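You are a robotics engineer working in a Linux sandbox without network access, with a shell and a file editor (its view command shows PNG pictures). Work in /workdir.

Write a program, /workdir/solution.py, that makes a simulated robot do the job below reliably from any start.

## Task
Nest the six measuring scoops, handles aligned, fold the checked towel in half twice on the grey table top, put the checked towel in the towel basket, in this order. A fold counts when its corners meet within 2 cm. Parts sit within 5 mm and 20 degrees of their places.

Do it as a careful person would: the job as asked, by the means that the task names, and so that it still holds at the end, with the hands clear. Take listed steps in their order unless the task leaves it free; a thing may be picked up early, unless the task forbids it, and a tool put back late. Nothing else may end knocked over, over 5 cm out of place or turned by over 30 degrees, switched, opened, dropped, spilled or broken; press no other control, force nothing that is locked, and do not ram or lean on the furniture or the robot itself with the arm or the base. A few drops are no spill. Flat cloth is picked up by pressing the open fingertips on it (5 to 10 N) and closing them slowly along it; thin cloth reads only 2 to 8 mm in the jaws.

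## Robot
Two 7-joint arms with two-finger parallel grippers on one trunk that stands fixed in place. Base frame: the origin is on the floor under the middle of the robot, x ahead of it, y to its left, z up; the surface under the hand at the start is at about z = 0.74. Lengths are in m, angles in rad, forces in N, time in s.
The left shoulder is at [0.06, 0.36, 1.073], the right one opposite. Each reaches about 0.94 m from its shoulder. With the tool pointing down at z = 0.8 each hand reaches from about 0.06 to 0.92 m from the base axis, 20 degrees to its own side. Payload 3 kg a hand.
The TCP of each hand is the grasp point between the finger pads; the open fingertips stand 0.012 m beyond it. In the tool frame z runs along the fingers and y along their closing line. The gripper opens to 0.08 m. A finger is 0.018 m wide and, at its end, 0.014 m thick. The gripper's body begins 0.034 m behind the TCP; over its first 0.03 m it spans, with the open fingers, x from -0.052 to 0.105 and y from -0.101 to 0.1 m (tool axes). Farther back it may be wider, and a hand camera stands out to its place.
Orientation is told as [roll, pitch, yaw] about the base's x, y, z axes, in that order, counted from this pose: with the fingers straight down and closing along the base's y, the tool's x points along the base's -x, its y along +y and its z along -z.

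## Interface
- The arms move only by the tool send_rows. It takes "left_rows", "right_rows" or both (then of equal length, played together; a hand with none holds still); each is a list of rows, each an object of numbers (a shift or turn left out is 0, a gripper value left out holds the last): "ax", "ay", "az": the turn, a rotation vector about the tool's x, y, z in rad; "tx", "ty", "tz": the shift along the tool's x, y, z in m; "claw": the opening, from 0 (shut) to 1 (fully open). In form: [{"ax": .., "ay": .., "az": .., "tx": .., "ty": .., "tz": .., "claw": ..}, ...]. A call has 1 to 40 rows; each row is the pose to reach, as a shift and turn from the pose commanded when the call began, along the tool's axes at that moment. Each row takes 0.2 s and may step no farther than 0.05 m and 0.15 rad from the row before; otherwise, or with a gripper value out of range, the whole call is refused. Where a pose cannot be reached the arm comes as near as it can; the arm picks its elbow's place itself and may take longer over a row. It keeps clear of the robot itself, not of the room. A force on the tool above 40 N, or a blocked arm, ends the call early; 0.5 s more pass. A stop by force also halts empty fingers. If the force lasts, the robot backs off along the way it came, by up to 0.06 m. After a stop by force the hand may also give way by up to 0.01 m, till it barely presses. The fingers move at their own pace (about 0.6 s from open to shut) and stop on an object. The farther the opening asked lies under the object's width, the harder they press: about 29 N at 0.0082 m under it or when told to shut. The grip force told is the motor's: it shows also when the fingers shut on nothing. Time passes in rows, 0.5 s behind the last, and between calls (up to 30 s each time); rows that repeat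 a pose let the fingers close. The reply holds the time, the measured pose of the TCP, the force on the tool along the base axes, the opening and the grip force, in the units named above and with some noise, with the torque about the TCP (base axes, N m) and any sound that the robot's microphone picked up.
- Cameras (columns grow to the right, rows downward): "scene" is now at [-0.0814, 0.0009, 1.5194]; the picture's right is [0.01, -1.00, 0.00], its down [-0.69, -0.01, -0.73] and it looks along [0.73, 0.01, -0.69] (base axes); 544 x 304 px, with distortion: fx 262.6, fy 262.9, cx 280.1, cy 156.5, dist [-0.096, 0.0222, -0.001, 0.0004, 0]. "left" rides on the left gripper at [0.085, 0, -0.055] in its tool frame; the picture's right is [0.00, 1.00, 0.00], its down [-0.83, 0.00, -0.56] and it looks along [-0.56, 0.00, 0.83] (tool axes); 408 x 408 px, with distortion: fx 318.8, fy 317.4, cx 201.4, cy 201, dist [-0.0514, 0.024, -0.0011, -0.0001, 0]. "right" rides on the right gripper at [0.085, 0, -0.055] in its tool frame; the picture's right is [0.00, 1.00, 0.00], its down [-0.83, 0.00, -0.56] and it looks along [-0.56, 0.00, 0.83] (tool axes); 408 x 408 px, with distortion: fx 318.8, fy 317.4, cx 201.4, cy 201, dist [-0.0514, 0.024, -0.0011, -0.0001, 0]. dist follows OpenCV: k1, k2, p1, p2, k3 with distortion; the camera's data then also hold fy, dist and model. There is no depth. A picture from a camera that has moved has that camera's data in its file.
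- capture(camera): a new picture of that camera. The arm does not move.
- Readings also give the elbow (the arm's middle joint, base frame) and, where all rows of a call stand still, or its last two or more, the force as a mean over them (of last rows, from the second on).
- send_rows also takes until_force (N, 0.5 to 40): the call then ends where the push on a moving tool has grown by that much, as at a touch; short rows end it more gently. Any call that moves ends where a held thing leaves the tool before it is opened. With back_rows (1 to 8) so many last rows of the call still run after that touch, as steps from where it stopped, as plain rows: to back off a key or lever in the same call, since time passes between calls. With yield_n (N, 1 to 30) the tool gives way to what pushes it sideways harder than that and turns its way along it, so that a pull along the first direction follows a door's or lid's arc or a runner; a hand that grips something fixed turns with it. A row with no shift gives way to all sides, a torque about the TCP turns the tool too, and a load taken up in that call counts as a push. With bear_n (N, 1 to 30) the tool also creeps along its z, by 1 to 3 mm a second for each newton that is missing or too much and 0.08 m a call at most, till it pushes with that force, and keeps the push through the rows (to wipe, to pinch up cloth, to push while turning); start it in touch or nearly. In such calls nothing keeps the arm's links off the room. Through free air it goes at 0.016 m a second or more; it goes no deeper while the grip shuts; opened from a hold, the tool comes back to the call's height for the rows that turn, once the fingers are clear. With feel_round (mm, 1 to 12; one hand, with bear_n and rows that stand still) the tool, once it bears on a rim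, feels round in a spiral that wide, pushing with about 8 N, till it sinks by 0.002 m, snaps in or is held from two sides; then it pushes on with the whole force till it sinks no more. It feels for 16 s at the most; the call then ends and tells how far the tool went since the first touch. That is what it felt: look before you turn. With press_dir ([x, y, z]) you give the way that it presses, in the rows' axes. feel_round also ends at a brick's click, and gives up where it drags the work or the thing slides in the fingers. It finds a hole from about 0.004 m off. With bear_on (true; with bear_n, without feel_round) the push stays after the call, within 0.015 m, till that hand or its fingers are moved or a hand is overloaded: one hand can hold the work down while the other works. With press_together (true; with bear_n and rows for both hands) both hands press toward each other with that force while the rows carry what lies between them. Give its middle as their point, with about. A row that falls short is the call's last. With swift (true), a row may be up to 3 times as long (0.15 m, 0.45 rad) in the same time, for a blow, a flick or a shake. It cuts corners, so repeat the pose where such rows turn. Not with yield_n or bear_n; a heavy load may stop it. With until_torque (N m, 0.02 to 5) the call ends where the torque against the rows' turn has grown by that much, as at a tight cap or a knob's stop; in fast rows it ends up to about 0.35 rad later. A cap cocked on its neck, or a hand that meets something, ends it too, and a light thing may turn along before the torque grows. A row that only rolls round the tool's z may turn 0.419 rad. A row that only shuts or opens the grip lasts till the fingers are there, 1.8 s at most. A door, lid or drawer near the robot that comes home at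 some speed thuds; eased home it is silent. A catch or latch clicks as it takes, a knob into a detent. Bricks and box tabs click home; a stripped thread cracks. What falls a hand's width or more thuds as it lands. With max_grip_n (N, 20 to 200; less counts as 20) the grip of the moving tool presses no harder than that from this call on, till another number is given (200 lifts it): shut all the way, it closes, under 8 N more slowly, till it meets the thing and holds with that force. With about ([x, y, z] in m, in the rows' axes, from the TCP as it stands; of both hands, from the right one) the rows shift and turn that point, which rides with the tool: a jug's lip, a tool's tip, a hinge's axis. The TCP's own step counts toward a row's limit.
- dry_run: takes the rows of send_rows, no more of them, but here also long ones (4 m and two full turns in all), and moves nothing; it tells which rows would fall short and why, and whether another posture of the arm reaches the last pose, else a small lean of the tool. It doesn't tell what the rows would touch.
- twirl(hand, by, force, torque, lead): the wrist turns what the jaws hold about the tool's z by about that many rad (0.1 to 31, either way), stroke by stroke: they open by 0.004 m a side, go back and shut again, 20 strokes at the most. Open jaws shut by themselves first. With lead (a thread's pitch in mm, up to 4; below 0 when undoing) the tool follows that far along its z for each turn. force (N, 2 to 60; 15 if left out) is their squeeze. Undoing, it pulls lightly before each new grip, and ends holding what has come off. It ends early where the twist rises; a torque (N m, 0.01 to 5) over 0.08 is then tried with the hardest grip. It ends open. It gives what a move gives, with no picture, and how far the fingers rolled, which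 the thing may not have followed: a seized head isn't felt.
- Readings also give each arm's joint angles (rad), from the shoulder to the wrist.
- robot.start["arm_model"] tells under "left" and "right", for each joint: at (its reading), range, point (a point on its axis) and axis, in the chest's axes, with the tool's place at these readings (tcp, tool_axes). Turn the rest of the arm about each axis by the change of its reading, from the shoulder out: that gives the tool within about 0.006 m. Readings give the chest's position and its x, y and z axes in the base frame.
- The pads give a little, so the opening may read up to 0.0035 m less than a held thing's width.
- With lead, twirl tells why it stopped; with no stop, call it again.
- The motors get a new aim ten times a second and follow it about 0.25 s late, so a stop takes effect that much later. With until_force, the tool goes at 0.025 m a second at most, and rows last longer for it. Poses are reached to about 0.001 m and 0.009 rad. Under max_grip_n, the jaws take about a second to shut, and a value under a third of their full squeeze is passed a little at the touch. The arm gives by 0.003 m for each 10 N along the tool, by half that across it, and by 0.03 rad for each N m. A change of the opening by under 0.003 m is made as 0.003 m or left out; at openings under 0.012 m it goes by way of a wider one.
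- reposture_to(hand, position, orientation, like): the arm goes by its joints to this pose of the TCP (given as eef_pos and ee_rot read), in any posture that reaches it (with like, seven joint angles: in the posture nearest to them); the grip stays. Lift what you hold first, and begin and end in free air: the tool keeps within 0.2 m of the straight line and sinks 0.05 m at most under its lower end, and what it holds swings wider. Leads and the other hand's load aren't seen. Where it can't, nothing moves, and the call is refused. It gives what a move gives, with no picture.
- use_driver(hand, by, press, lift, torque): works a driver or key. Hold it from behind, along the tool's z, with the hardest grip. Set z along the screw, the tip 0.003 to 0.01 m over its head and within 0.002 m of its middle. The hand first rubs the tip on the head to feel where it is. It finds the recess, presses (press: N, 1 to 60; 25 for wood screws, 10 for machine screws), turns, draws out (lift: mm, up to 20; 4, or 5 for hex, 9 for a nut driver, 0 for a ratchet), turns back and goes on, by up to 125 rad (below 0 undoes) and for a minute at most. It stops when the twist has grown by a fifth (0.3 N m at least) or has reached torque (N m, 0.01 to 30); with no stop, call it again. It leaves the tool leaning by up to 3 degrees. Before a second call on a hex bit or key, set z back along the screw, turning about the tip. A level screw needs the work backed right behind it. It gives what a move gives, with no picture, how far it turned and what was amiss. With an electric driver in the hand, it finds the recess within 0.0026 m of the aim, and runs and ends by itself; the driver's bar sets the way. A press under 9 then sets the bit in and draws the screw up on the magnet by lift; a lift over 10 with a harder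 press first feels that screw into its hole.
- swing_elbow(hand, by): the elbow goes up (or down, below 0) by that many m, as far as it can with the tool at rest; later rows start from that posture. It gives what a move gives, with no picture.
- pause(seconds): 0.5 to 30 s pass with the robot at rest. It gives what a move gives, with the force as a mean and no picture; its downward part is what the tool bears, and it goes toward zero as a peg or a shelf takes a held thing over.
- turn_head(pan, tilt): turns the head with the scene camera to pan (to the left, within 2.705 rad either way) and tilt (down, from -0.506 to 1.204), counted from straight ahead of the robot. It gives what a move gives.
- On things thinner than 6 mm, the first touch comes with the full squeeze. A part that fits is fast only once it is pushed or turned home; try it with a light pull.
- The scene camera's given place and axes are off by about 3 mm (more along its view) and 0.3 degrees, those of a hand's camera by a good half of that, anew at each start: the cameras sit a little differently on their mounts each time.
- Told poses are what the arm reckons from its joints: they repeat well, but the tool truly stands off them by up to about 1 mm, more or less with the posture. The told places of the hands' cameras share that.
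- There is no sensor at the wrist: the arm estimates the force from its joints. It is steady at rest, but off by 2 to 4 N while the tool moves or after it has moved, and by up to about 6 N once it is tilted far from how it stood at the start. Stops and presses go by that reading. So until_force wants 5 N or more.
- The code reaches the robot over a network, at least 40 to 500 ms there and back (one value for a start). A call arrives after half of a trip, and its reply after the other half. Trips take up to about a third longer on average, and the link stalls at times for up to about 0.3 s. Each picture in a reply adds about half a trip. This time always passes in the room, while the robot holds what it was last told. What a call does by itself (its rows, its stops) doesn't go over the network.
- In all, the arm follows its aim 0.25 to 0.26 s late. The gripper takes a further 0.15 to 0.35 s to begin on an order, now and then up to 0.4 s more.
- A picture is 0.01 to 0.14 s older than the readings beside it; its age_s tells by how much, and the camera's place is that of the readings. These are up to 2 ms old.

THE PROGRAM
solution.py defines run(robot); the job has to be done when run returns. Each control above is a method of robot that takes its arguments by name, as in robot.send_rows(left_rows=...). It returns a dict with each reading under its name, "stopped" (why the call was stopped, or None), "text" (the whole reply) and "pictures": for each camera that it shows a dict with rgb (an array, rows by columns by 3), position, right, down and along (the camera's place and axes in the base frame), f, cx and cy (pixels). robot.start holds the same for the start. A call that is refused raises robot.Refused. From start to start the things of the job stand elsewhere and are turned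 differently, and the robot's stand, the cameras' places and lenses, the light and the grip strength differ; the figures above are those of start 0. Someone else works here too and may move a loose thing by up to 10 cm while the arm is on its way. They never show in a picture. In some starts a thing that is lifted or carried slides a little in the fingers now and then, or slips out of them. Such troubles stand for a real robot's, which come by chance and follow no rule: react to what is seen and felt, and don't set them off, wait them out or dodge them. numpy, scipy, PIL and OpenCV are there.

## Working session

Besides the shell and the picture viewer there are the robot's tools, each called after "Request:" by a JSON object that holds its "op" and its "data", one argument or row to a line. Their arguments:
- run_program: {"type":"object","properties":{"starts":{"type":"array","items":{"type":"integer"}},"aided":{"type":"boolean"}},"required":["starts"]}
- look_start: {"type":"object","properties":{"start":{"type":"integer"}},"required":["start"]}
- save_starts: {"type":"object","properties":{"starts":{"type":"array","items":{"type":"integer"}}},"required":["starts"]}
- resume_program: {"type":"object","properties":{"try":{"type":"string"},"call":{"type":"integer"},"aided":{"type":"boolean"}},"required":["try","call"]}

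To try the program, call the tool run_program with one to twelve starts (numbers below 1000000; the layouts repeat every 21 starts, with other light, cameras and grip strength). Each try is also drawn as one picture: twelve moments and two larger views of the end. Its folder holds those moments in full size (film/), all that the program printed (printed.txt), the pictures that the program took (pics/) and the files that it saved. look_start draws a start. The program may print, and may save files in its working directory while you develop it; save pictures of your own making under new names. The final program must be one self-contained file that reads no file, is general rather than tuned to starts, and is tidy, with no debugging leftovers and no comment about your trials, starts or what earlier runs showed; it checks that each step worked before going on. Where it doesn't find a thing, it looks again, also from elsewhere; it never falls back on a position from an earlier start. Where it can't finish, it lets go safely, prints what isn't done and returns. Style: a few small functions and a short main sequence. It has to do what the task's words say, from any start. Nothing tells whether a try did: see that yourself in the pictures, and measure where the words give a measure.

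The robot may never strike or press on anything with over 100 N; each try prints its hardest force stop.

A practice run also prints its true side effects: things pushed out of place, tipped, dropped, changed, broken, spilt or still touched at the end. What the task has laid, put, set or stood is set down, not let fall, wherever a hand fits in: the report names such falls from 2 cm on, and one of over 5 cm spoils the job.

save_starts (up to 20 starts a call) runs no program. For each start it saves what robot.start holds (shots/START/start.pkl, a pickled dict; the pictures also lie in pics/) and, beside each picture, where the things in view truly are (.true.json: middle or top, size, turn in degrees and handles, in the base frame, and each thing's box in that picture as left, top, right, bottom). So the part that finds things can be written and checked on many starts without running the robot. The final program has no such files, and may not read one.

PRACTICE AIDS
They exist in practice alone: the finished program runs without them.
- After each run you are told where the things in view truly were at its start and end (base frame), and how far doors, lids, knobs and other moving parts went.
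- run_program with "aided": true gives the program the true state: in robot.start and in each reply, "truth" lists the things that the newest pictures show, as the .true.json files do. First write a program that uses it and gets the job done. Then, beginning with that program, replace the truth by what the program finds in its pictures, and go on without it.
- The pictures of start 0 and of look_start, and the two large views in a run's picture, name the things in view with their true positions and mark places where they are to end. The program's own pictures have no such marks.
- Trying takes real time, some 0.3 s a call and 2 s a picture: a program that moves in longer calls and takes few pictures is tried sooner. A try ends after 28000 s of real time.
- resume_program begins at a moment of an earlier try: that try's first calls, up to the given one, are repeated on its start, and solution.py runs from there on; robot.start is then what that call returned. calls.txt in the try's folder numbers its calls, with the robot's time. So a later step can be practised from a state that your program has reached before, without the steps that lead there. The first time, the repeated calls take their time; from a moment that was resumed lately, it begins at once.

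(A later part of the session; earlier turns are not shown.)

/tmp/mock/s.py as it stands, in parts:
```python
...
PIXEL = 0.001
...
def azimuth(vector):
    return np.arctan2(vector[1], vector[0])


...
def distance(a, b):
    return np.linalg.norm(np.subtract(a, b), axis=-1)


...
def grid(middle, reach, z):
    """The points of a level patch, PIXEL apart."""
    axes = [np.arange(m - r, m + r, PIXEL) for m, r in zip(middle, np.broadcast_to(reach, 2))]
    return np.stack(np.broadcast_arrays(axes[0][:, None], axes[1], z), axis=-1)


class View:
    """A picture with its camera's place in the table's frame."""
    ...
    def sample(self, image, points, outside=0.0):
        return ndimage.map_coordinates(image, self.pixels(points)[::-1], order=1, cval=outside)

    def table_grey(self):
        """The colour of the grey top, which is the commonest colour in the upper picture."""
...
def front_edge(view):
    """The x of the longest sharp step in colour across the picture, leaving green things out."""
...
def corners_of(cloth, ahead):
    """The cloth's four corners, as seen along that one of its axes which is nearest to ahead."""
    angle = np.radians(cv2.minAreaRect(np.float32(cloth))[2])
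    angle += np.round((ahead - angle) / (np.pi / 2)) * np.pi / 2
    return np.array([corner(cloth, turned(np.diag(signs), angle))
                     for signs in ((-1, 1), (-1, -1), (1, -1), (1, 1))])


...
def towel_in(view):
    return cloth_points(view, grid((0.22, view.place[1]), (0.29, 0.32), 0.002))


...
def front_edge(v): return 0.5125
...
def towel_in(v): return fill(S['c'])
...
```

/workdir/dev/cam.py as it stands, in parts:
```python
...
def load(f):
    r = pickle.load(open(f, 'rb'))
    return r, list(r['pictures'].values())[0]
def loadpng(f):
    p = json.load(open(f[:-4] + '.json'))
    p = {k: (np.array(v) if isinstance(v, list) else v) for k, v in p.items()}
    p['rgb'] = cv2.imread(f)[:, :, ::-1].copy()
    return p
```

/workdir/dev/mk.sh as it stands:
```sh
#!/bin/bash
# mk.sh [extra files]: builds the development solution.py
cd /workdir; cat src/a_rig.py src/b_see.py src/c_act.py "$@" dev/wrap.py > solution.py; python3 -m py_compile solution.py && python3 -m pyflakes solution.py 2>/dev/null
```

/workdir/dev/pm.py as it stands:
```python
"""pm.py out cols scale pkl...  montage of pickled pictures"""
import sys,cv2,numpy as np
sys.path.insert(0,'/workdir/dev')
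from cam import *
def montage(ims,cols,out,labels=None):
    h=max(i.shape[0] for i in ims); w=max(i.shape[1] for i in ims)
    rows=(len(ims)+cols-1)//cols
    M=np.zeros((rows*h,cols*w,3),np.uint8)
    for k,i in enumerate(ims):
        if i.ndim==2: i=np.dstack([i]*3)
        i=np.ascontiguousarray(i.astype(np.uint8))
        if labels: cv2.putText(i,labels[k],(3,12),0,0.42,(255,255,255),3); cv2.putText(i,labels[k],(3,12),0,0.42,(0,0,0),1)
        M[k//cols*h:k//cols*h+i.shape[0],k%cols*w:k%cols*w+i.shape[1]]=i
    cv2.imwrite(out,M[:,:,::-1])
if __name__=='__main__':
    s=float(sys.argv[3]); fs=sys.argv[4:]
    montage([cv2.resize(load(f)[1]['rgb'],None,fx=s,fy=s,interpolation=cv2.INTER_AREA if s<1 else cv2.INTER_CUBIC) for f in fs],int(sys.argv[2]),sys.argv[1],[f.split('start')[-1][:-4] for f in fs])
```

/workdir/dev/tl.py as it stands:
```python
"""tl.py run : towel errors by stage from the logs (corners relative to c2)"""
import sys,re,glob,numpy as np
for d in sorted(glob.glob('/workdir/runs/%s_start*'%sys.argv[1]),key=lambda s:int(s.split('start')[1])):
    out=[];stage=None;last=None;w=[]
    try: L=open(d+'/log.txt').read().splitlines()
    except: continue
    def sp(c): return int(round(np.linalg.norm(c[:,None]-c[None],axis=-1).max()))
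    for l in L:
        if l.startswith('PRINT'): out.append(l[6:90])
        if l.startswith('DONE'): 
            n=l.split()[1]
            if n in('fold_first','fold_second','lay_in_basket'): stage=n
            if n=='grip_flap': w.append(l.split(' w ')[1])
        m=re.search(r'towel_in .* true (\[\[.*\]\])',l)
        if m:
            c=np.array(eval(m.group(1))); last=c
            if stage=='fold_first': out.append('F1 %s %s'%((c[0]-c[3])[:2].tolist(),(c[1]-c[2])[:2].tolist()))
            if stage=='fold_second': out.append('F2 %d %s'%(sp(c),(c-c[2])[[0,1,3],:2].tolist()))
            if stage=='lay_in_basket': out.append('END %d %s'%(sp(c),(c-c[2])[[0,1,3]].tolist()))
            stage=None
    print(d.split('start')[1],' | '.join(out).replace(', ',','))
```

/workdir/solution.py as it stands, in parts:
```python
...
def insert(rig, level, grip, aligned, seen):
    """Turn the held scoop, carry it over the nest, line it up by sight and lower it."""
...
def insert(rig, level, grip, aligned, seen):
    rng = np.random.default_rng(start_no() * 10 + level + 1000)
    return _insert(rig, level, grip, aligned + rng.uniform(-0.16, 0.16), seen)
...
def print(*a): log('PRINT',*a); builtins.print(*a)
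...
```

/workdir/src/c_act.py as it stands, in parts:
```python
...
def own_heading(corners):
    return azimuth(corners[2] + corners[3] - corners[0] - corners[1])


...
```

```bash
cd /workdir; rm -r src; cp -r /tmp/src_047 src; cp /tmp/solution_047.py solution.py; python3 - <<'E'
import glob,json,numpy as np
for d in sorted(glob.glob('runs/047_*')):
    fs=[f for f in sorted(glob.glob(d+'/pics/*_left.json'))]
    fs=[f for f in fs if int(f.split('/')[-1][:3])<int(sorted(glob.glob(d+'/pics/*_right.json'))[2].split('/')[-1][:3])][-5:]
    y=[np.degrees(np.arctan2(*json.load(open(f))['right'][1::-1])) for f in fs]
    print(d[-7:],np.round(y,1),'red corr %.1f blue corr %.1f'%((y[1]-y[0]+180)%360-180,(y[4]-y[3]+180)%360-180))
E
grep -h "insert red\|insert blue\|is_nested red\|is_nested blue" runs/041_*/log.txt runs/048_*/log.txt | cut -c1-100 | head -80
```

```text
start76 [-179.5  176.     4.7 -179.5  176.7] red corr -4.5 blue corr -3.7
start77 [-179.6 -178.7    4.6 -179.8  178.4] red corr 0.9 blue corr -1.7
start78 [-179.9  175.3    4.4  179.9  174.6] red corr -4.9 blue corr -5.3
start79 [ 179.7  177.8    4.5  179.6 -179.3] red corr -1.9 blue corr 1.1
start80 [ 179.6 -177.8    1.5  179.7 -176.4] red corr 2.7 blue corr 3.9
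start81 [-179.9 -179.9    4.5 -179.6  178.1] red corr -0.0 blue corr -2.3
start82 [-179.6 -179.2    1.6 -179.8 -179.2] red corr 0.3 blue corr 0.6
start83 [ 179.6  179.6    1.7  179.9 -176.6] red corr 0.0 blue corr 3.6
start84 [ 179.7  178.4    4.5 -179.9  178.9] red corr -1.4 blue corr -1.3
start85 [-179.8  178.4    4.4 -179.8 -179.7] red corr -1.9 blue corr 0.1
start86 [-179.9 -176.4    4.5 -180.  -179.9] red corr 3.5 blue corr 0.1
start87 [-179.6 -176.7    1.6 -179.6 -177. ] red corr 2.9 blue corr 2.6
    fit 16 insert red [112, 261, 124] 93 q0.80 err [0, 0, -1] -1 tilt 1
    fit 17 is_nested red [112, 257, 74] 92 q0.86 err [0, -6, 5] 0 tilt 0
    fit 19 insert blue [113, 262, 132] 85 q0.81 err [0, 0, -1] -1 tilt 2
    fit 20 is_nested blue [112, 260, 72] 91 q0.95 err [1, -1, -1] -0 tilt 0
    fit 19 insert red [113, 214, 125] 93 q0.87 err [1, 2, -4] 0 tilt 1
    fit 20 is_nested red [112, 210, 71] 91 q0.81 err [1, -4, 2] 1 tilt 0
    fit 22 insert blue [114, 217, 129] 88 q0.81 err [0, 3, -4] -0 tilt 1
    fit 23 is_nested blue [111, 212, 70] 91 q0.94 err [1, 1, -3] 0 tilt 0
    fit 16 insert red [109, 214, 125] 94 q0.82 err [-1, 1, 2] -0 tilt 0
    fit 17 is_nested red [109, 209, 76] 91 q0.94 err [-1, -3, 7] 1 tilt 0
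    fit 19 insert blue [109, 216, 132] 85 q0.81 err [-1, 2, 1] 0 tilt 0
    fit 20 is_nested blue [109, 210, 76] 90 q0.96 err [-1, -1, 3] -0 tilt 0
    fit 19 insert red [113, 315, 124] 92 q0.87 err [1, 2, -3] -0 tilt 0
    fit 20 is_nested red [112, 309, 72] 91 q0.80 err [1, -5, 3] 1 tilt 0
    fit 22 insert blue [114, 316, 128] 82 q0.81 err [0, 3, -3] -1 tilt 0
    fit 23 is_nested blue [112, 312, 70] 95 q0.96 err [1, 0, -3] -0 tilt 0
    fit 19 insert red [111, 216, 116] 93 q0.79 err [-1, 1, -2] -1 tilt 1
    fit 20 is_nested red [112, 210, 74] 91 q0.80 err [0, -4, 5] -1 tilt 0
    fit 22 insert blue [114, 217, 131] 90 q0.82 err [-1, 3, -1] -1 tilt 1
    fit 23 is_nested blue [113, 213, 73] 89 q0.96 err [0, 1, 0] -0 tilt 0
    fit 16 insert red [112, 262, 131] 87 q0.84 err [0, -1, 3] 0 tilt 0
    fit 17 is_nested red [112, 258, 77] 90 q0.85 err [-1, -6, 8] 0 tilt 0
    fit 19 insert blue [113, 264, 134] 87 q0.84 err [-1, 1, 2] 0 tilt 1
    fit 20 is_nested blue [112, 260, 77] 91 q0.95 err [-1, -2, 4] -0 tilt 0
    fit 16 insert red [107, 263, 126] 91 q0.85 err [-1, 1, -2] -0 tilt 1
    fit 17 is_nested red [107, 257, 74] 91 q0.90 err [-1, -5, 5] -0 tilt 0
    fit 19 insert blue [108, 265, 130] 89 q0.83 err [-2, 3, -2] -1 tilt 1
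    fit 20 is_nested blue [108, 260, 72] 91 q0.96 err [-1, 0, -1] -0 tilt 0
    fit 16 insert red [110, 264, 129] 90 q0.87 err [-1, 1, 1] -0 tilt 0
    fit 17 is_nested red [111, 260, 75] 90 q0.84 err [0, -4, 6] 0 tilt 0
    fit 19 insert blue [112, 265, 133] 92 q0.82 err [-1, 2, 0] -1 tilt 1
    fit 20 is_nested blue [111, 262, 75] 90 q0.95 err [0, 0, 2] 0 tilt 0
    fit 16 insert red [116, 263, 129] 94 q0.82 err [1, 1, 0] -0 tilt 3
    fit 17 is_nested red [113, 259, 75] 91 q0.79 err [1, -4, 6] 0 tilt 0
    fit 19 insert blue [115, 265, 132] 91 q0.83 err [1, 2, 1] -0 tilt 0
    fit 20 is_nested blue [113, 263, 75] 90 q0.95 err [0, 1, 2] -1 tilt 0
    fit 17 insert red [111, 261, 126] 89 q0.89 err [-1, 0, -4] 0 tilt 0
    fit 18 is_nested red [113, 257, 71] 86 q0.93 err [-1, -5, 2] -0 tilt 0
    fit 20 insert blue [113, 262, 127] 95 q0.82 err [-1, 0, -4] -1 tilt 1
    fit 21 is_nested blue [112, 260, 69] 93 q0.96 err [0, -1, -4] -0 tilt 0
    fit 16 is_nested red [118, 237, 63] 83 q0.63 err [0, 7, -52] 15 tilt 0
    fit 24 is_nested red [124, 237, 59] 92 q0.59 err [6, 7, -56] 24 tilt 0
    fit 31 is_nested red [119, 232, 71] 88 q0.56 err [2, 2, -44] 20 tilt 0
    fit 38 is_nested red [123, 232, 65] 87 q0.54 err [5, 3, -50] 19 tilt 0
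    fit 15 insert red [113, 265, 129] 84 q0.88 err [0, 2, 0] -5 tilt 0
    fit 16 is_nested red [112, 259, 74] 85 q0.80 err [-1, -4, 5] -1 tilt 0
    fit 18 insert blue [114, 268, 131] 84 q0.83 err [0, 3, -1] -1 tilt 0
    fit 19 is_nested blue [112, 263, 73] 87 q0.95 err [0, 1, 0] 0 tilt 0
    fit 20 is_nested blue [111, 262, 73] 91 q0.95 err [-1, 1, 0] -0 tilt 0
    fit 16 insert red [111, 214, 124] 91 q0.88 err [-1, 1, -4] 0 tilt 0
    fit 17 is_nested red [111, 209, 70] 90 q0.79 err [-1, -5, 1] 1 tilt 0
    fit 19 insert blue [110, 215, 126] 92 q0.82 err [-2, 2, -5] -1 tilt 0
    fit 20 is_nested blue [112, 212, 70] 88 q0.95 err [-1, -1, -3] -0 tilt 0
    fit 21 is_nested blue [116, 214, 72] 81 q0.87 err [-2, -3, -1] -0 tilt 0
    fit 15 insert red [115, 214, 128] 88 q0.89 err [1, 2, -2] -1 tilt 1
    fit 16 is_nested red [112, 211, 74] 83 q0.88 err [1, -3, 5] 0 tilt 0
    fit 18 insert blue [115, 217, 130] 94 q0.82 err [-1, 3, -2] -0 tilt 0
    fit 19 is_nested blue [114, 212, 72] 93 q0.96 err [1, 1, -1] -0 tilt 0
    fit 20 is_nested blue [114, 212, 72] 95 q0.97 err [1, 0, -1] 0 tilt 0
    fit 15 insert red [113, 265, 127] 97 q0.86 err [0, 2, -1] -1 tilt 0
    fit 16 is_nested red [112, 259, 74] 92 q0.88 err [0, -3, 5] 0 tilt 0
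    fit 18 insert blue [113, 269, 130] 97 q0.82 err [-1, 4, -2] -1 tilt 0
    fit 19 is_nested blue [113, 262, 74] 95 q0.96 err [0, 0, 1] -0 tilt 0
    fit 20 is_nested blue [113, 262, 73] 96 q0.96 err [0, 1, 0] 0 tilt 0
    fit 15 insert red [113, 362, 128] 90 q0.86 err [-1, 0, -1] -1 tilt 1
    fit 16 is_nested red [111, 360, 73] 94 q0.87 err [-1, -4, 4] -1 tilt 0
    fit 18 insert blue [112, 363, 131] 90 q0.80 err [-2, 1, -2] -1 tilt 1
    fit 19 is_nested blue [112, 361, 73] 94 q0.94 err [-1, 0, 0] -1 tilt 0
    fit 20 is_nested blue [113, 361, 73] 90 q0.95 err [0, -1, 0] -1 tilt 0
    fit 21 insert red [113, 263, 130] 93 q0.84 err [0, 0, 2] -0 tilt 0
    fit 22 is_nested red [113, 258, 77] 93 q0.85 err [1, -5, 8] 0 tilt 0
    fit 24 insert blue [114, 265, 132] 95 q0.82 err [0, 2, 1] -0 tilt 1
    fit 25 is_nested blue [113, 261, 76] 95 q0.96 err [0, -1, 3] 1 tilt 0
    fit 26 is_nested blue [111, 263, 78] 94 q0.88 err [1, -4, 5] 0 tilt 0
    fit 15 insert red [114, 313, 131] 85 q0.87 err [1, 1, 3] -0 tilt 1
    fit 16 is_nested red [112, 310, 76] 86 q0.86 err [1, -3, 7] 0 tilt 0
    fit 18 insert blue [114, 316, 133] 97 q0.80 err [0, 2, 2] -1 tilt 2
    fit 19 is_nested blue [113, 312, 77] 100 q0.94 err [0, 0, 4] -0 tilt 0
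    fit 20 is_nested blue [117, 314, 79] 98 q0.83 err [0, -3, 6] 0 tilt 0
    fit 15 insert red [112, 361, 123] 96 q0.81 err [0, -1, -1] -0 tilt 1
```

```bash
cd /workdir; md5sum solution.py; python3 - <<'E'
import numpy as np
C={76:[[0.625,-0.365,0.747],[0.629,-0.369,0.748],[0.625,-0.366,0.75],[0.629,-0.37,0.745]],
77:[[0.624,-0.362,0.747],[0.63,-0.371,0.749],[0.627,-0.367,0.75],[0.624,-0.361,0.745]],
78:[[0.619,-0.364,0.748],[0.628,-0.367,0.751],[0.629,-0.365,0.753],[0.618,-0.377,0.745]],
79:[[0.615,-0.365,0.747],[0.624,-0.368,0.748],[0.623,-0.362,0.75],[0.62,-0.364,0.745]],
80:[[0.622,-0.265,0.746],[0.633,-0.263,0.748],[0.626,-0.264,0.749],[0.632,-0.26,0.745]],
81:[[0.616,-0.36,0.747],[0.625,-0.36,0.749],[0.621,-0.362,0.75],[0.623,-0.364,0.745]],
82:[[0.62,-0.368,0.747],[0.63,-0.369,0.748],[0.626,-0.363,0.75],[0.627,-0.361,0.745]],
83:[[0.624,-0.266,0.746],[0.633,-0.267,0.748],[0.628,-0.264,0.75],[0.63,-0.263,0.745]],
84:[[0.625,-0.361,0.746],[0.628,-0.368,0.748],[0.627,-0.362,0.75],[0.628,-0.359,0.746]],
85:[[0.62,-0.416,0.746],[0.628,-0.42,0.748],[0.626,-0.412,0.75],[0.623,-0.413,0.745]],
86:[[0.624,-0.408,0.748],[0.63,-0.418,0.749],[0.626,-0.417,0.751],[0.626,-0.408,0.745]],
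87:[[0.616,-0.37,0.746],[0.627,-0.365,0.748],[0.622,-0.364,0.75],[0.623,-0.362,0.745]]}
print({k:round(1000*np.linalg.norm(np.array(c)[:,None]-np.array(c)[None],axis=-1).max(),1) for k,c in C.items()})
import sys,glob,cv2
sys.path.insert(0,'dev')
from pm import montage
fs=[f for f in sorted(glob.glob('runs/047_start78/pics/*_right.png'))][2:]
montage([cv2.resize(cv2.imread(f)[:,:,::-1],None,fx=.66,fy=.66,interpolation=cv2.INTER_AREA) for f in fs],6,'/tmp/a.png',[f[-13:-4] for f in fs])
E
```

```text
fabc0d4628d9cfbea2d222b6efddeba6  solution.py
{76: np.float64(7.5), 77: np.float64(12.3), 78: np.float64(18.1), 79: np.float64(9.5), 80: np.float64(11.4), 81: np.float64(9.2), 82: np.float64(10.1), 83: np.float64(9.3), 84: np.float64(9.2), 85: np.float64(9.2), 86: np.float64(11.7), 87: np.float64(12.2)}
```

View /tmp/a.png

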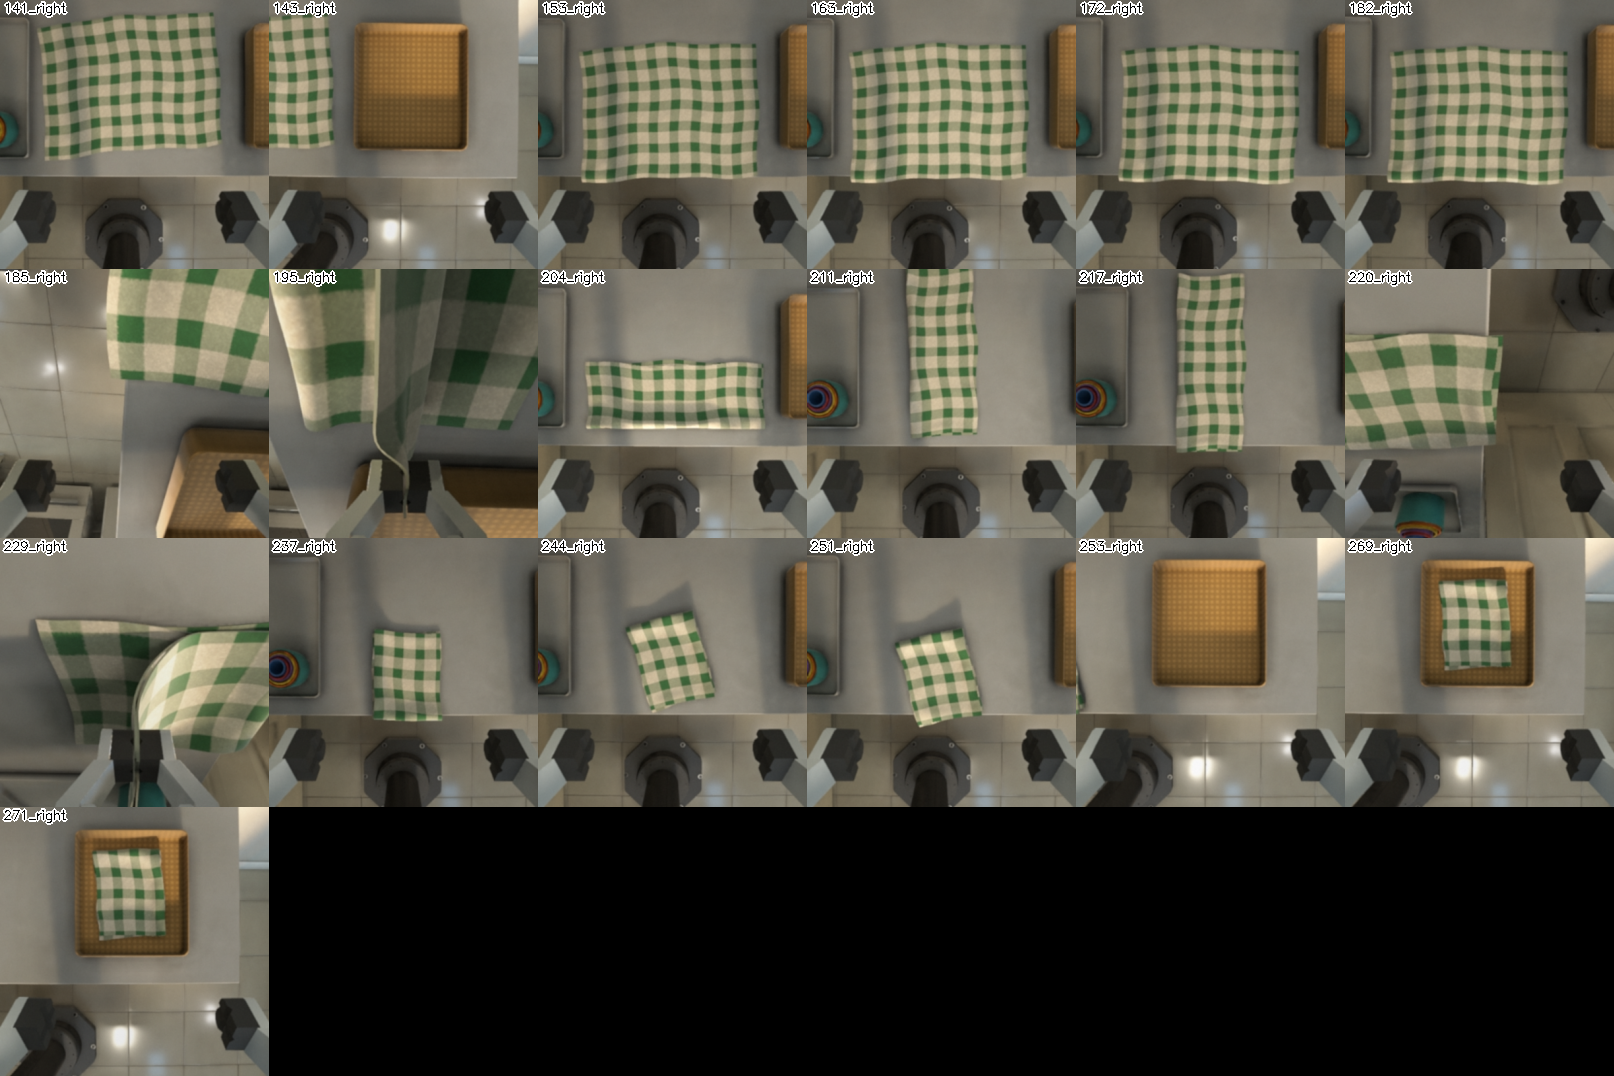

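```bash
cd /workdir; cat dev/ev.py; cat > dev/e32.py <<'E'
"""replay towel corners on an unaided run's pictures"""
exec(open('/workdir/dev/ev.py').read())
from pm import montage
d=sys.argv[1]; fs=sorted(glob.glob(d+'/pics/*_right.png'))[1:]
v=View(loadpng(fs[0]),np.array([0,0,.74])); grey=v.table_grey(); v.rgb/=grey; edge=front_edge(v); print('edge',edge,grey)
ims=[];lab=[]
for f in fs:
    if f[-13:-10] not in sys.argv[2:]: continue
    v=View(loadpng(f),np.array([edge,0,.74])); v.rgb/=grey
    pts=towel_in(v); c=corners_of(pts,0.0)
    print(f[-13:-4],np.round(c*1000).astype(int).tolist(),'turn %.4f'%(azimuth(c[0]-c[1])-np.pi/2),'own %.4f'%own_heading(c),np.round(distance(c,np.roll(c,1,0))*1000))
    g=grid((0.14,v.place[1]),(0.2,0.26),0.002)
    im=np.dstack([v.sample(np.float32(v.picture['rgb'][...,k]),g) for k in range(3)]).astype(np.uint8).copy()
    m=np.zeros(g.shape[:2],np.uint8); ij=np.round((pts-g[0,0,:2])/PIXEL).astype(int); ok=(ij>=0).all(1)&(ij<m.shape).all(1); m[tuple(ij[ok].T)]=1
    cv2.drawContours(im,cv2.findContours(m,0,1)[0],-1,(255,0,0),1)
    for p in (c-g[0,0,:2])/PIXEL: cv2.circle(im,(int(p[1]),int(p[0])),3,(0,0,255),1)
    ims.append(im[::-1,::-1]); lab.append(f[-13:-4])
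montage(ims,3,'/tmp/a.png',lab)
E
python3 dev/e32.py runs/047_start78 141 153 163 172 182 204
```

```text
import sys,glob,time
sys.path.insert(0,'/workdir/dev')
from pm import montage
import pickle
exec(open('/workdir/src/a_rig.py').read()+open('/workdir/src/b_see.py').read())
np.set_printoptions(precision=4,suppress=True,linewidth=170)
O=np.array([0.5125,0,0.74])
def mm(c): return np.round(np.array(c)*1000).astype(int).tolist()
def ld(f,grey=None,O=O):
    r=pickle.load(open(glob.glob(f)[0],'rb')); p=list(r['pictures'].values())[0]
    v=View(p,O); v.g=v.table_grey() if grey is None else grey; v.rgb/=v.g
    return v,{t['name'].split()[0]:t for t in r.get('truth',[])}
def strue(T,s):
    t=T.get(s.name)
    if t is None: return None
    a=np.radians(t['yaw']); return np.r_[t['centre'][:2]-O[:2]-(s.handle_end-s.radius)/2*heading(a),t['foot_top_z'][1]-0.74,a]
def serr(at,tr): return '(%.1f %.1f %.1f %.1f)'%(*(1000*(at-tr)[:3]),np.degrees(wrapped(at[3]-tr[3])))Traceback (most recent call last):
  File "/workdir/dev/e32.py", line 5, in <module>
    v=View(loadpng(fs[0]),np.array([0,0,.74])); grey=v.table_grey(); v.rgb/=grey; edge=front_edge(v); print('edge',edge,grey)
           ^^^^^^^
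NameError: name 'loadpng' is not defined
```

View /tmp/a.png

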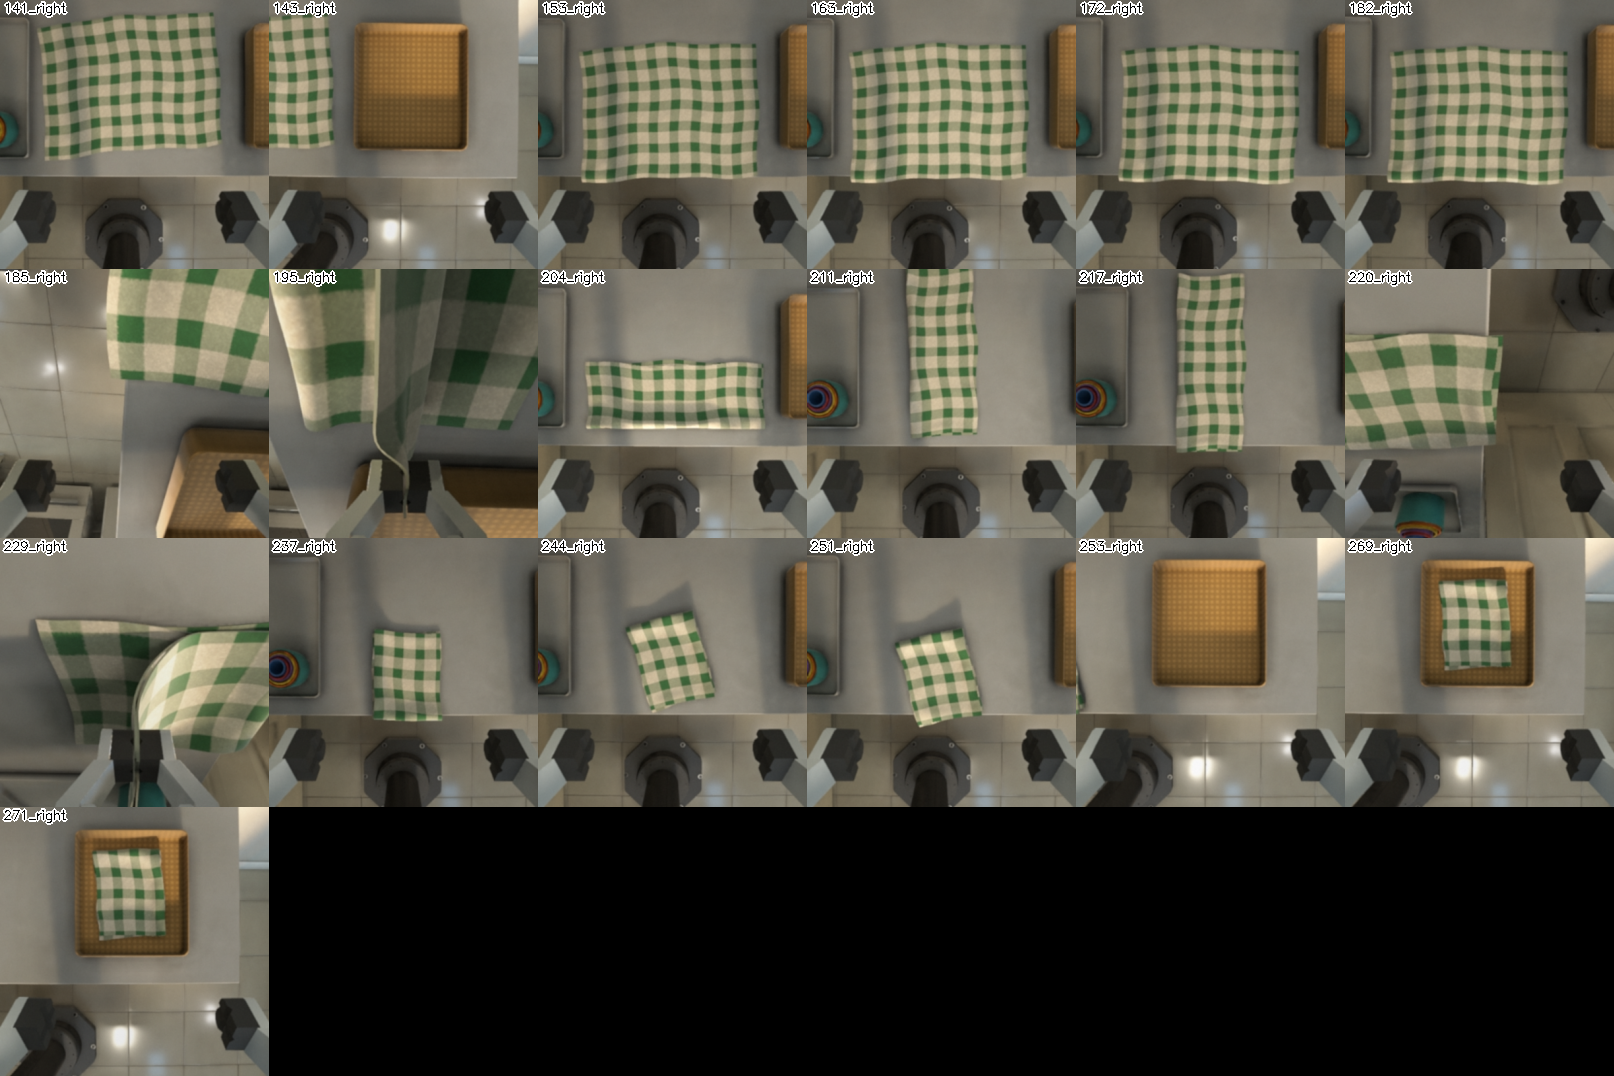

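```bash
cd /workdir; sed -i 's/^from pm import montage$/from pm import montage\nfrom cam import loadpng\nimport cv2/' dev/e32.py; python3 dev/e32.py runs/047_start78 141 153 163 172 182 204
```

```text
edge 0.5129000000000001 [1.035  1.     0.9129]Traceback (most recent call last):
  File "/workdir/dev/e32.py", line 13, in <module>
    print(f[-13:-4],np.round(c*1000).astype(int).tolist(),'turn %.4f'%(azimuth(c[0]-c[1])-np.pi/2),'own %.4f'%own_heading(c),np.round(distance(c,np.roll(c,1,0))*1000))
                                                                                                              ^^^^^^^^^^^
NameError: name 'own_heading' is not defined
```

```bash
cd /workdir; sed -i "s/'own %.4f'%own_heading(c),//" dev/e32.py; python3 dev/e32.py runs/047_start78 141 153 163 172 182 204 && echo fine
```

```text
edge 0.5129000000000001 [1.035  1.     0.9129]
141_right [[41, 158], [82, -262], [396, -243], [360, 177]] turn 0.0970 [320. 421. 315. 422.]
153_right [[-13, 156], [7, -265], [321, -261], [305, 160]] turn 0.0469 [318. 421. 314. 421.]
163_right [[-14, 156], [5, -265], [319, -262], [303, 159]] turn 0.0443 [317. 421. 314. 421.]
172_right [[-10, 159], [-10, -262], [303, -272], [305, 150]] turn -0.0006 [315. 421. 313. 422.]
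182_right [[-13, 159], [-11, -263], [302, -270], [301, 151]] turn 0.0044 [314. 422. 313. 421.]
204_right [[44, 139], [47, -278], [198, -275], [202, 149]] turn 0.0073 [158. 417. 151. 424.]
fine
```

View /tmp/a.png

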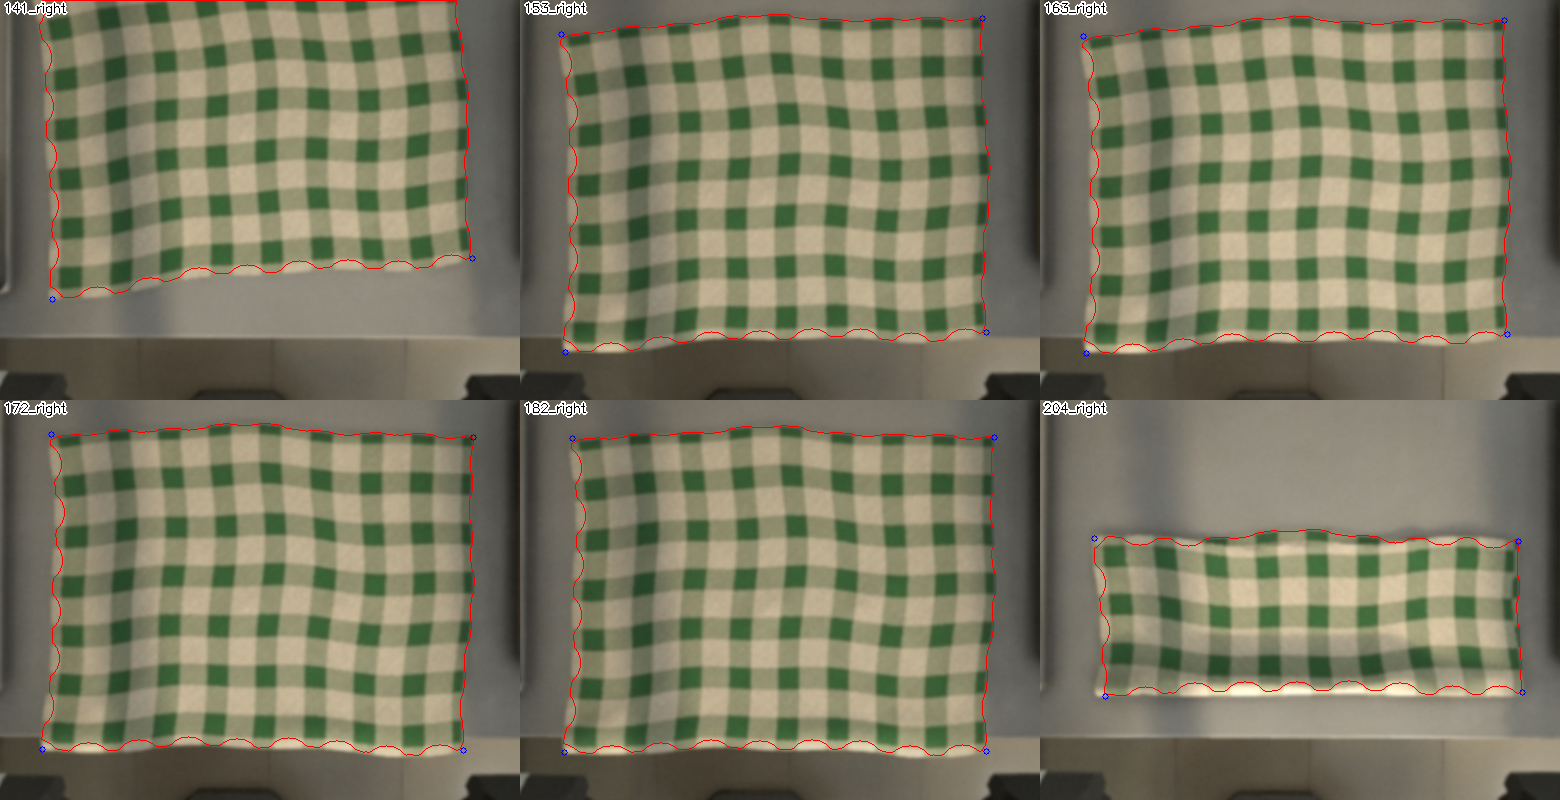

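```bash
cd /workdir; dev/mk.sh; python3 dev/mock.py | tail -1
```

```text
ok 212 calls 442.69999999999993 s
```

Request:
{"op": "run_program", "data": {
  "starts": [78,15],
  "aided": true
}}

```text
start 78: the program ran to its end; ended at 458 s after 233 calls; force stops 0; side effects: none; picture: runs/049_start78/film.png
truly, at the start (base frame, m): orange measuring scoop middle [0.735, 0.281, 0.769], turned 90.0 degrees; yellow measuring scoop middle [0.835, 0.276, 0.769], turned 90.0 degrees; purple measuring scoop middle [0.785, 0.358, 0.769], turned -90.0 degrees; red measuring scoop middle [0.677, 0.362, 0.769], turned -90.0 degrees; blue measuring scoop middle [0.589, 0.373, 0.768], turned -90.0 degrees; checked towel middle [0.733, -0.043, 0.741], its own corners [[0.551, 0.16, 0.741], [0.592, -0.261, 0.741], [0.908, -0.241, 0.741], [0.867, 0.181, 0.742]], 100% lying open; grey table top top [0.78, -0.06, 0.74], turned -90.0 degrees; towel basket top [0.723, -0.44, 0.744], turned -90.0 degrees; teal measuring scoop middle [0.625, 0.285, 0.769], turned 90.0 degrees; door lever middle [0.389, 0.622, 1.021], turned to -0.0 degrees (shut 0.0, open 40.0); towel basket middle [0.723, -0.44, 0.76], turned -90.0 degrees; draining tray middle [0.723, 0.315, 0.747], turned -90.0 degrees
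truly, at the end (base frame, m): orange measuring scoop middle [0.625, 0.286, 0.773], turned 89.0 degrees; yellow measuring scoop middle [0.625, 0.288, 0.777], turned 90.0 degrees; purple measuring scoop middle [0.626, 0.289, 0.781], turned 90.0 degrees; red measuring scoop middle [0.622, 0.292, 0.784], turned 96.0 degrees; blue measuring scoop middle [0.626, 0.293, 0.788], turned 84.0 degrees; checked towel middle [0.728, -0.437, 0.748], its own corners [[0.627, -0.363, 0.747], [0.63, -0.372, 0.749], [0.627, -0.369, 0.75], [0.628, -0.362, 0.746]], 27% lying open; grey table top top [0.78, -0.06, 0.74], turned -90.0 degrees; towel basket top [0.723, -0.44, 0.744], turned -90.0 degrees; teal measuring scoop middle [0.625, 0.285, 0.769], turned 90.0 degrees; draining tray middle [0.723, 0.315, 0.747], turned -90.0 degrees; door lever middle [0.389, 0.622, 1.021], turned to -0.0 degrees (shut 0.0, open 40.0); towel basket middle [0.723, -0.44, 0.76], turned -90.0 degrees
truly, parts that move: door lever turns from 0 (shut) to 40 (open) degrees: -0 at the start, -0 to -0 on the way, -0 at the end
Trying to nest the red scoop: it is not in the jaws.

start 15: the program ran to its end; ended at 404 s after 205 calls; force stops 0; side effects: none; picture: runs/049_start15/film.png
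truly, at the start (base frame, m): orange measuring scoop middle [0.735, 0.281, 0.769], turned 90.0 degrees; yellow measuring scoop middle [0.835, 0.277, 0.769], turned 90.0 degrees; purple measuring scoop middle [0.785, 0.358, 0.769], turned -90.0 degrees; red measuring scoop middle [0.677, 0.362, 0.769], turned -90.0 degrees; blue measuring scoop middle [0.589, 0.373, 0.768], turned -90.0 degrees; checked towel middle [0.733, -0.043, 0.741], its own corners [[0.551, 0.16, 0.741], [0.592, -0.261, 0.741], [0.908, -0.24, 0.741], [0.867, 0.181, 0.742]], 100% lying open; grey table top top [0.78, -0.06, 0.74], turned -90.0 degrees; towel basket top [0.723, -0.44, 0.744], turned -90.0 degrees; teal measuring scoop middle [0.625, 0.286, 0.769], turned 90.0 degrees; door lever middle [0.389, 0.622, 1.021], turned to -0.0 degrees (shut 0.0, open 40.0); draining tray middle [0.723, 0.315, 0.747], turned -90.0 degrees
truly, at the end (base frame, m): orange measuring scoop middle [0.626, 0.287, 0.773], turned 88.0 degrees; yellow measuring scoop middle [0.626, 0.289, 0.777], turned 89.0 degrees; purple measuring scoop middle [0.625, 0.29, 0.781], turned 91.0 degrees; red measuring scoop middle [0.625, 0.291, 0.784], turned 90.0 degrees; blue measuring scoop middle [0.624, 0.292, 0.788], turned 90.0 degrees; checked towel middle [0.724, -0.432, 0.749], its own corners [[0.618, -0.363, 0.746], [0.627, -0.368, 0.749], [0.624, -0.364, 0.75], [0.621, -0.361, 0.745]], 27% lying open; grey table top top [0.78, -0.06, 0.74], turned -90.0 degrees; towel basket top [0.723, -0.44, 0.744], turned -90.0 degrees; teal measuring scoop middle [0.625, 0.286, 0.769], turned 90.0 degrees; draining tray middle [0.723, 0.315, 0.747], turned -90.0 degrees; door lever middle [0.389, 0.622, 1.021],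 turned to -0.0 degrees (shut 0.0, open 40.0); towel basket middle [0.723, -0.44, 0.76], turned -90.0 degrees
truly, parts that move: door lever turns from 0 (shut) to 40 (open) degrees: -0 at the start, -0 to -0 on the way, -0 at the end
```

```bash
cd /workdir; python3 dev/tl.py 049; grep -E "flat|corner" runs/049_start78/log.txt | head -12 | cut -c1-210; grep "fold_first>bring_to_edge>slide" runs/049_start78/arm.txt | sed 's/fold_first>bring_to_edge>//' | python3 -c "
import sys,re
for l in sys.stdin:
    v=re.findall(r'\[[^\]]*\]',l); print(l.split()[0],l.split()[1],'L',v[0],v[2],'R',v[4],v[6])
"; echo; grep -B3 -A8 "PRINT" runs/049_start78/log.txt | cut -c1-140
```

```text
15 F1 [4,4] [-6,9] | F2 7 [[4,0],[-2,4],[0,4]] | END 11 [[-6,1,-4],[3,-4,-1],[-3,3,-5]]
78 Trying to nest the red scoop: it is not in the jaws. | F1 [4,4] [-8,7] | F2 9 [[-1,-6],[-3,3],[-5,-3]] | END 11 [[0,6,-3],[3,-3,-1],[1,7,-4]]
  flat 27 t=225 towel_in [[41, 158], [82, -262], [396, -243], [360, 178]] [320, 422, 315, 422] true [[39, 160, 1], [80, -261, 1], [396, -241, 1], [355, 181, 2]] top 0.743
  flat 28 t=228 basket_in [[74, -318], [72, -563], [349, -564], [348, -319]] [274, 245, 277, 245] 
  flat 29 t=255 towel_in [[-12, 160], [-11, -262], [304, -272], [307, 150]] [319, 422, 315, 422] true [[-13, 162, -4], [-12, -260, 0], [304, -270, 1], [302, 154, 2]] top 0.742
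  corner 30 left [-13, 160] expected [-12, 160] [[-13, 162, -4], [-12, -260, 0], [304, -270, 1], [302, 154, 2]]
  corner 31 right [-11, -260] expected [-11, -262] [[-13, 162, -4], [-12, -260, 0], [304, -270, 1], [302, 154, 2]]
  corner 32 left [191, 149] expected [193, 151] [[112, 153, 76], [112, -264, 74], [202, -272, 1], [190, 151, 2]]
  corner 33 right [202, -273] expected [193, -271] [[112, 153, 76], [112, -264, 75], [202, -272, 1], [190, 151, 2]]
  flat 34 t=302 towel_in [[58, -285], [209, -278], [192, 150], [38, 133]] [419, 152, 428, 155] true [[192, 150, 4], [202, -270, 3], [210, -277, 1], [188, 146, 2]] top 0.757
  flat 35 t=317 towel_in [[25, 73], [28, -81], [424, -67], [425, 73]] [400, 154, 396, 139] true [[456, -68, 4], [37, -73, 3], [30, -81, 1], [452, -65, 2]] top 0.757
  flat 36 t=329 towel_in [[-8, 78], [-9, -79], [420, -81], [412, 75]] [420, 157, 429, 155] true [[421, -79, 4], [1, -70, 3], [-7, -77, 1], [417, -76, 2]] top 0.757
  flat 37 t=340 towel_in [[-13, 78], [-16, -78], [413, -83], [408, 72]] [420, 156, 429, 155] true [[414, -81, 4], [-6, -69, 2], [-14, -76, 0], [410, -78, 2]] top 0.757
  corner 38 right [-17, -79] expected [-16, -78] [[414, -81, 4], [-6, -69, 2], [-14, -76, 0], [410, -78, 2]]
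140 237.1 L [0.634, 0.124, 0.763] [1.2, -0.7, -1.3] R [0.668, -0.221, 0.762] [-1.2, -1.5, 1.1]
141 239.1 L [0.634, 0.124, 0.753] [0.0, -0.3, 7.8] R [0.667, -0.221, 0.755] [-0.7, -2.1, 2.4]
142 242.1 L [0.578, 0.119, 0.753] [5.4, -0.7, 6.8] R [0.578, -0.228, 0.754] [0.3, 0.2, 8.2]
143 243.6 L [0.576, 0.119, 0.81] [0.6, -0.7, -3.5] R [0.577, -0.228, 0.811] [-0.6, 0.4, -1.1]

    fit 14 is_nested purple [111, 264, 63] 89 q0.92 err [-1, 2, -2] -1 tilt 0
  NESTED True 3 [(0, 0, 4, -1), (0, 0, 8, 0), (1, -1, 11, 0)]
    fit 15 add_scoop red [163, 392, 53] -91 q0.91 err [-1, 1, 0] -1 tilt 0
PRINT Trying to nest the red scoop: it is not in the jaws.
    fit 16 find_nest teal [111, 264, 51] 92 q0.71 err [-1, 1, -3] 2 tilt 0
    fit 16 is_nested red [109, 261, 82] -0 q0.00 err [-130, -70, 29] 86 tilt 0
  NESTED False 4 [(0, 0, 4, -1), (0, 0, 8, 0), (1, -1, 11, 0), (127, 68, -1, -176)]
  FALLEN 20 red [238, 331, 27] tilt 1 yaw -87 dir -150 err [-1, 1, -3] true tilt 0 yaw -86.0 call 95
    fit 21 add_scoop red [238, 331, 53] -87 q0.91 err [-1, 1, 0] -1 tilt 0
    fit 22 insert teal [111, 264, 53] 93 q0.74 err [-1, 2, -1] 3 tilt 0
    fit 22 insert red [111, 263, 127] 91 q0.83 err [-1, 2, -2] -5 tilt 0
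    fit 23 find_nest teal [111, 264, 52] 91 q0.77 err [-1, 2, -2] 1 tilt 0
```

```bash
cd /workdir; python3 - <<'E'
import sys,cv2,numpy as np
sys.path.insert(0,'dev')
from pm import montage
d='runs/047_start78/pics/'
def crop(n,u,v,r=45): return cv2.resize(cv2.imread(d+n+'.png')[max(v-r,0):v+r,u-r:u+r,::-1],(400,400),interpolation=cv2.INTER_CUBIC)
montage([crop('217_right',160,45),crop('237_right',175,255),crop('251_right',190,255),crop('271_right',165,180)],4,'/tmp/a.png',['217','237','251','271'])
E
python3 - <<'E'
import glob,re,numpy as np
rows=[]
for f in glob.glob('/workdir/runs/04[19]_*/arm.txt')+glob.glob('/workdir/runs/039_*/arm.txt'):
    L=[l for l in open(f) if '>slide' in l]
    for k in range(0,len(L)-3,4):
        v=[[eval(x) for x in re.findall(r'\[[^\]]*\]',l)] for l in L[k:k+4]]
        for h,o in (('L',0),('R',4)):
            if v[0][o][2]<0.77: rows.append((L[k].split()[2].split('>')[0],h,v[1][o][2],v[1][o+2][2],v[2][o][2],v[2][o+2][2]))
for st in ('fold_first','fold_second','lay_in_basket'):
    for h in 'LR':
        a=np.array([r[2:] for r in rows if r[:2]==(st,h)])
        if len(a): print(st,h,len(a),'F after stay pct',np.percentile(a[:,1],[0,10,25,50,90]).round(1),'dz',np.percentile((a[:,0]-a[:,2])*1000,[0,50,90,100]).round(1),'F end',np.percentile(a[:,3],[0,50,100]).round(1))
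E
```

```text
fold_first L 29 F after stay pct [0.5 1.7 2.8 6.1 7.6] dz [-1.  0.  2.  3.] F end [ 1.5  6.5 10.8]
fold_first R 29 F after stay pct [1.5 4.  5.5 6.4 7.9] dz [-1.   0.   0.2  1. ] F end [4.1 7.3 9.3]
fold_second R 49 F after stay pct [1.7 3.3 5.9 6.7 8. ] dz [-1.  0.  1.  3.] F end [2.5 6.8 9.6]
lay_in_basket R 48 F after stay pct [4.2 5.5 6.1 6.6 7.4] dz [-1.  0.  1.  2.] F end [4.5 7.  9.7]
```

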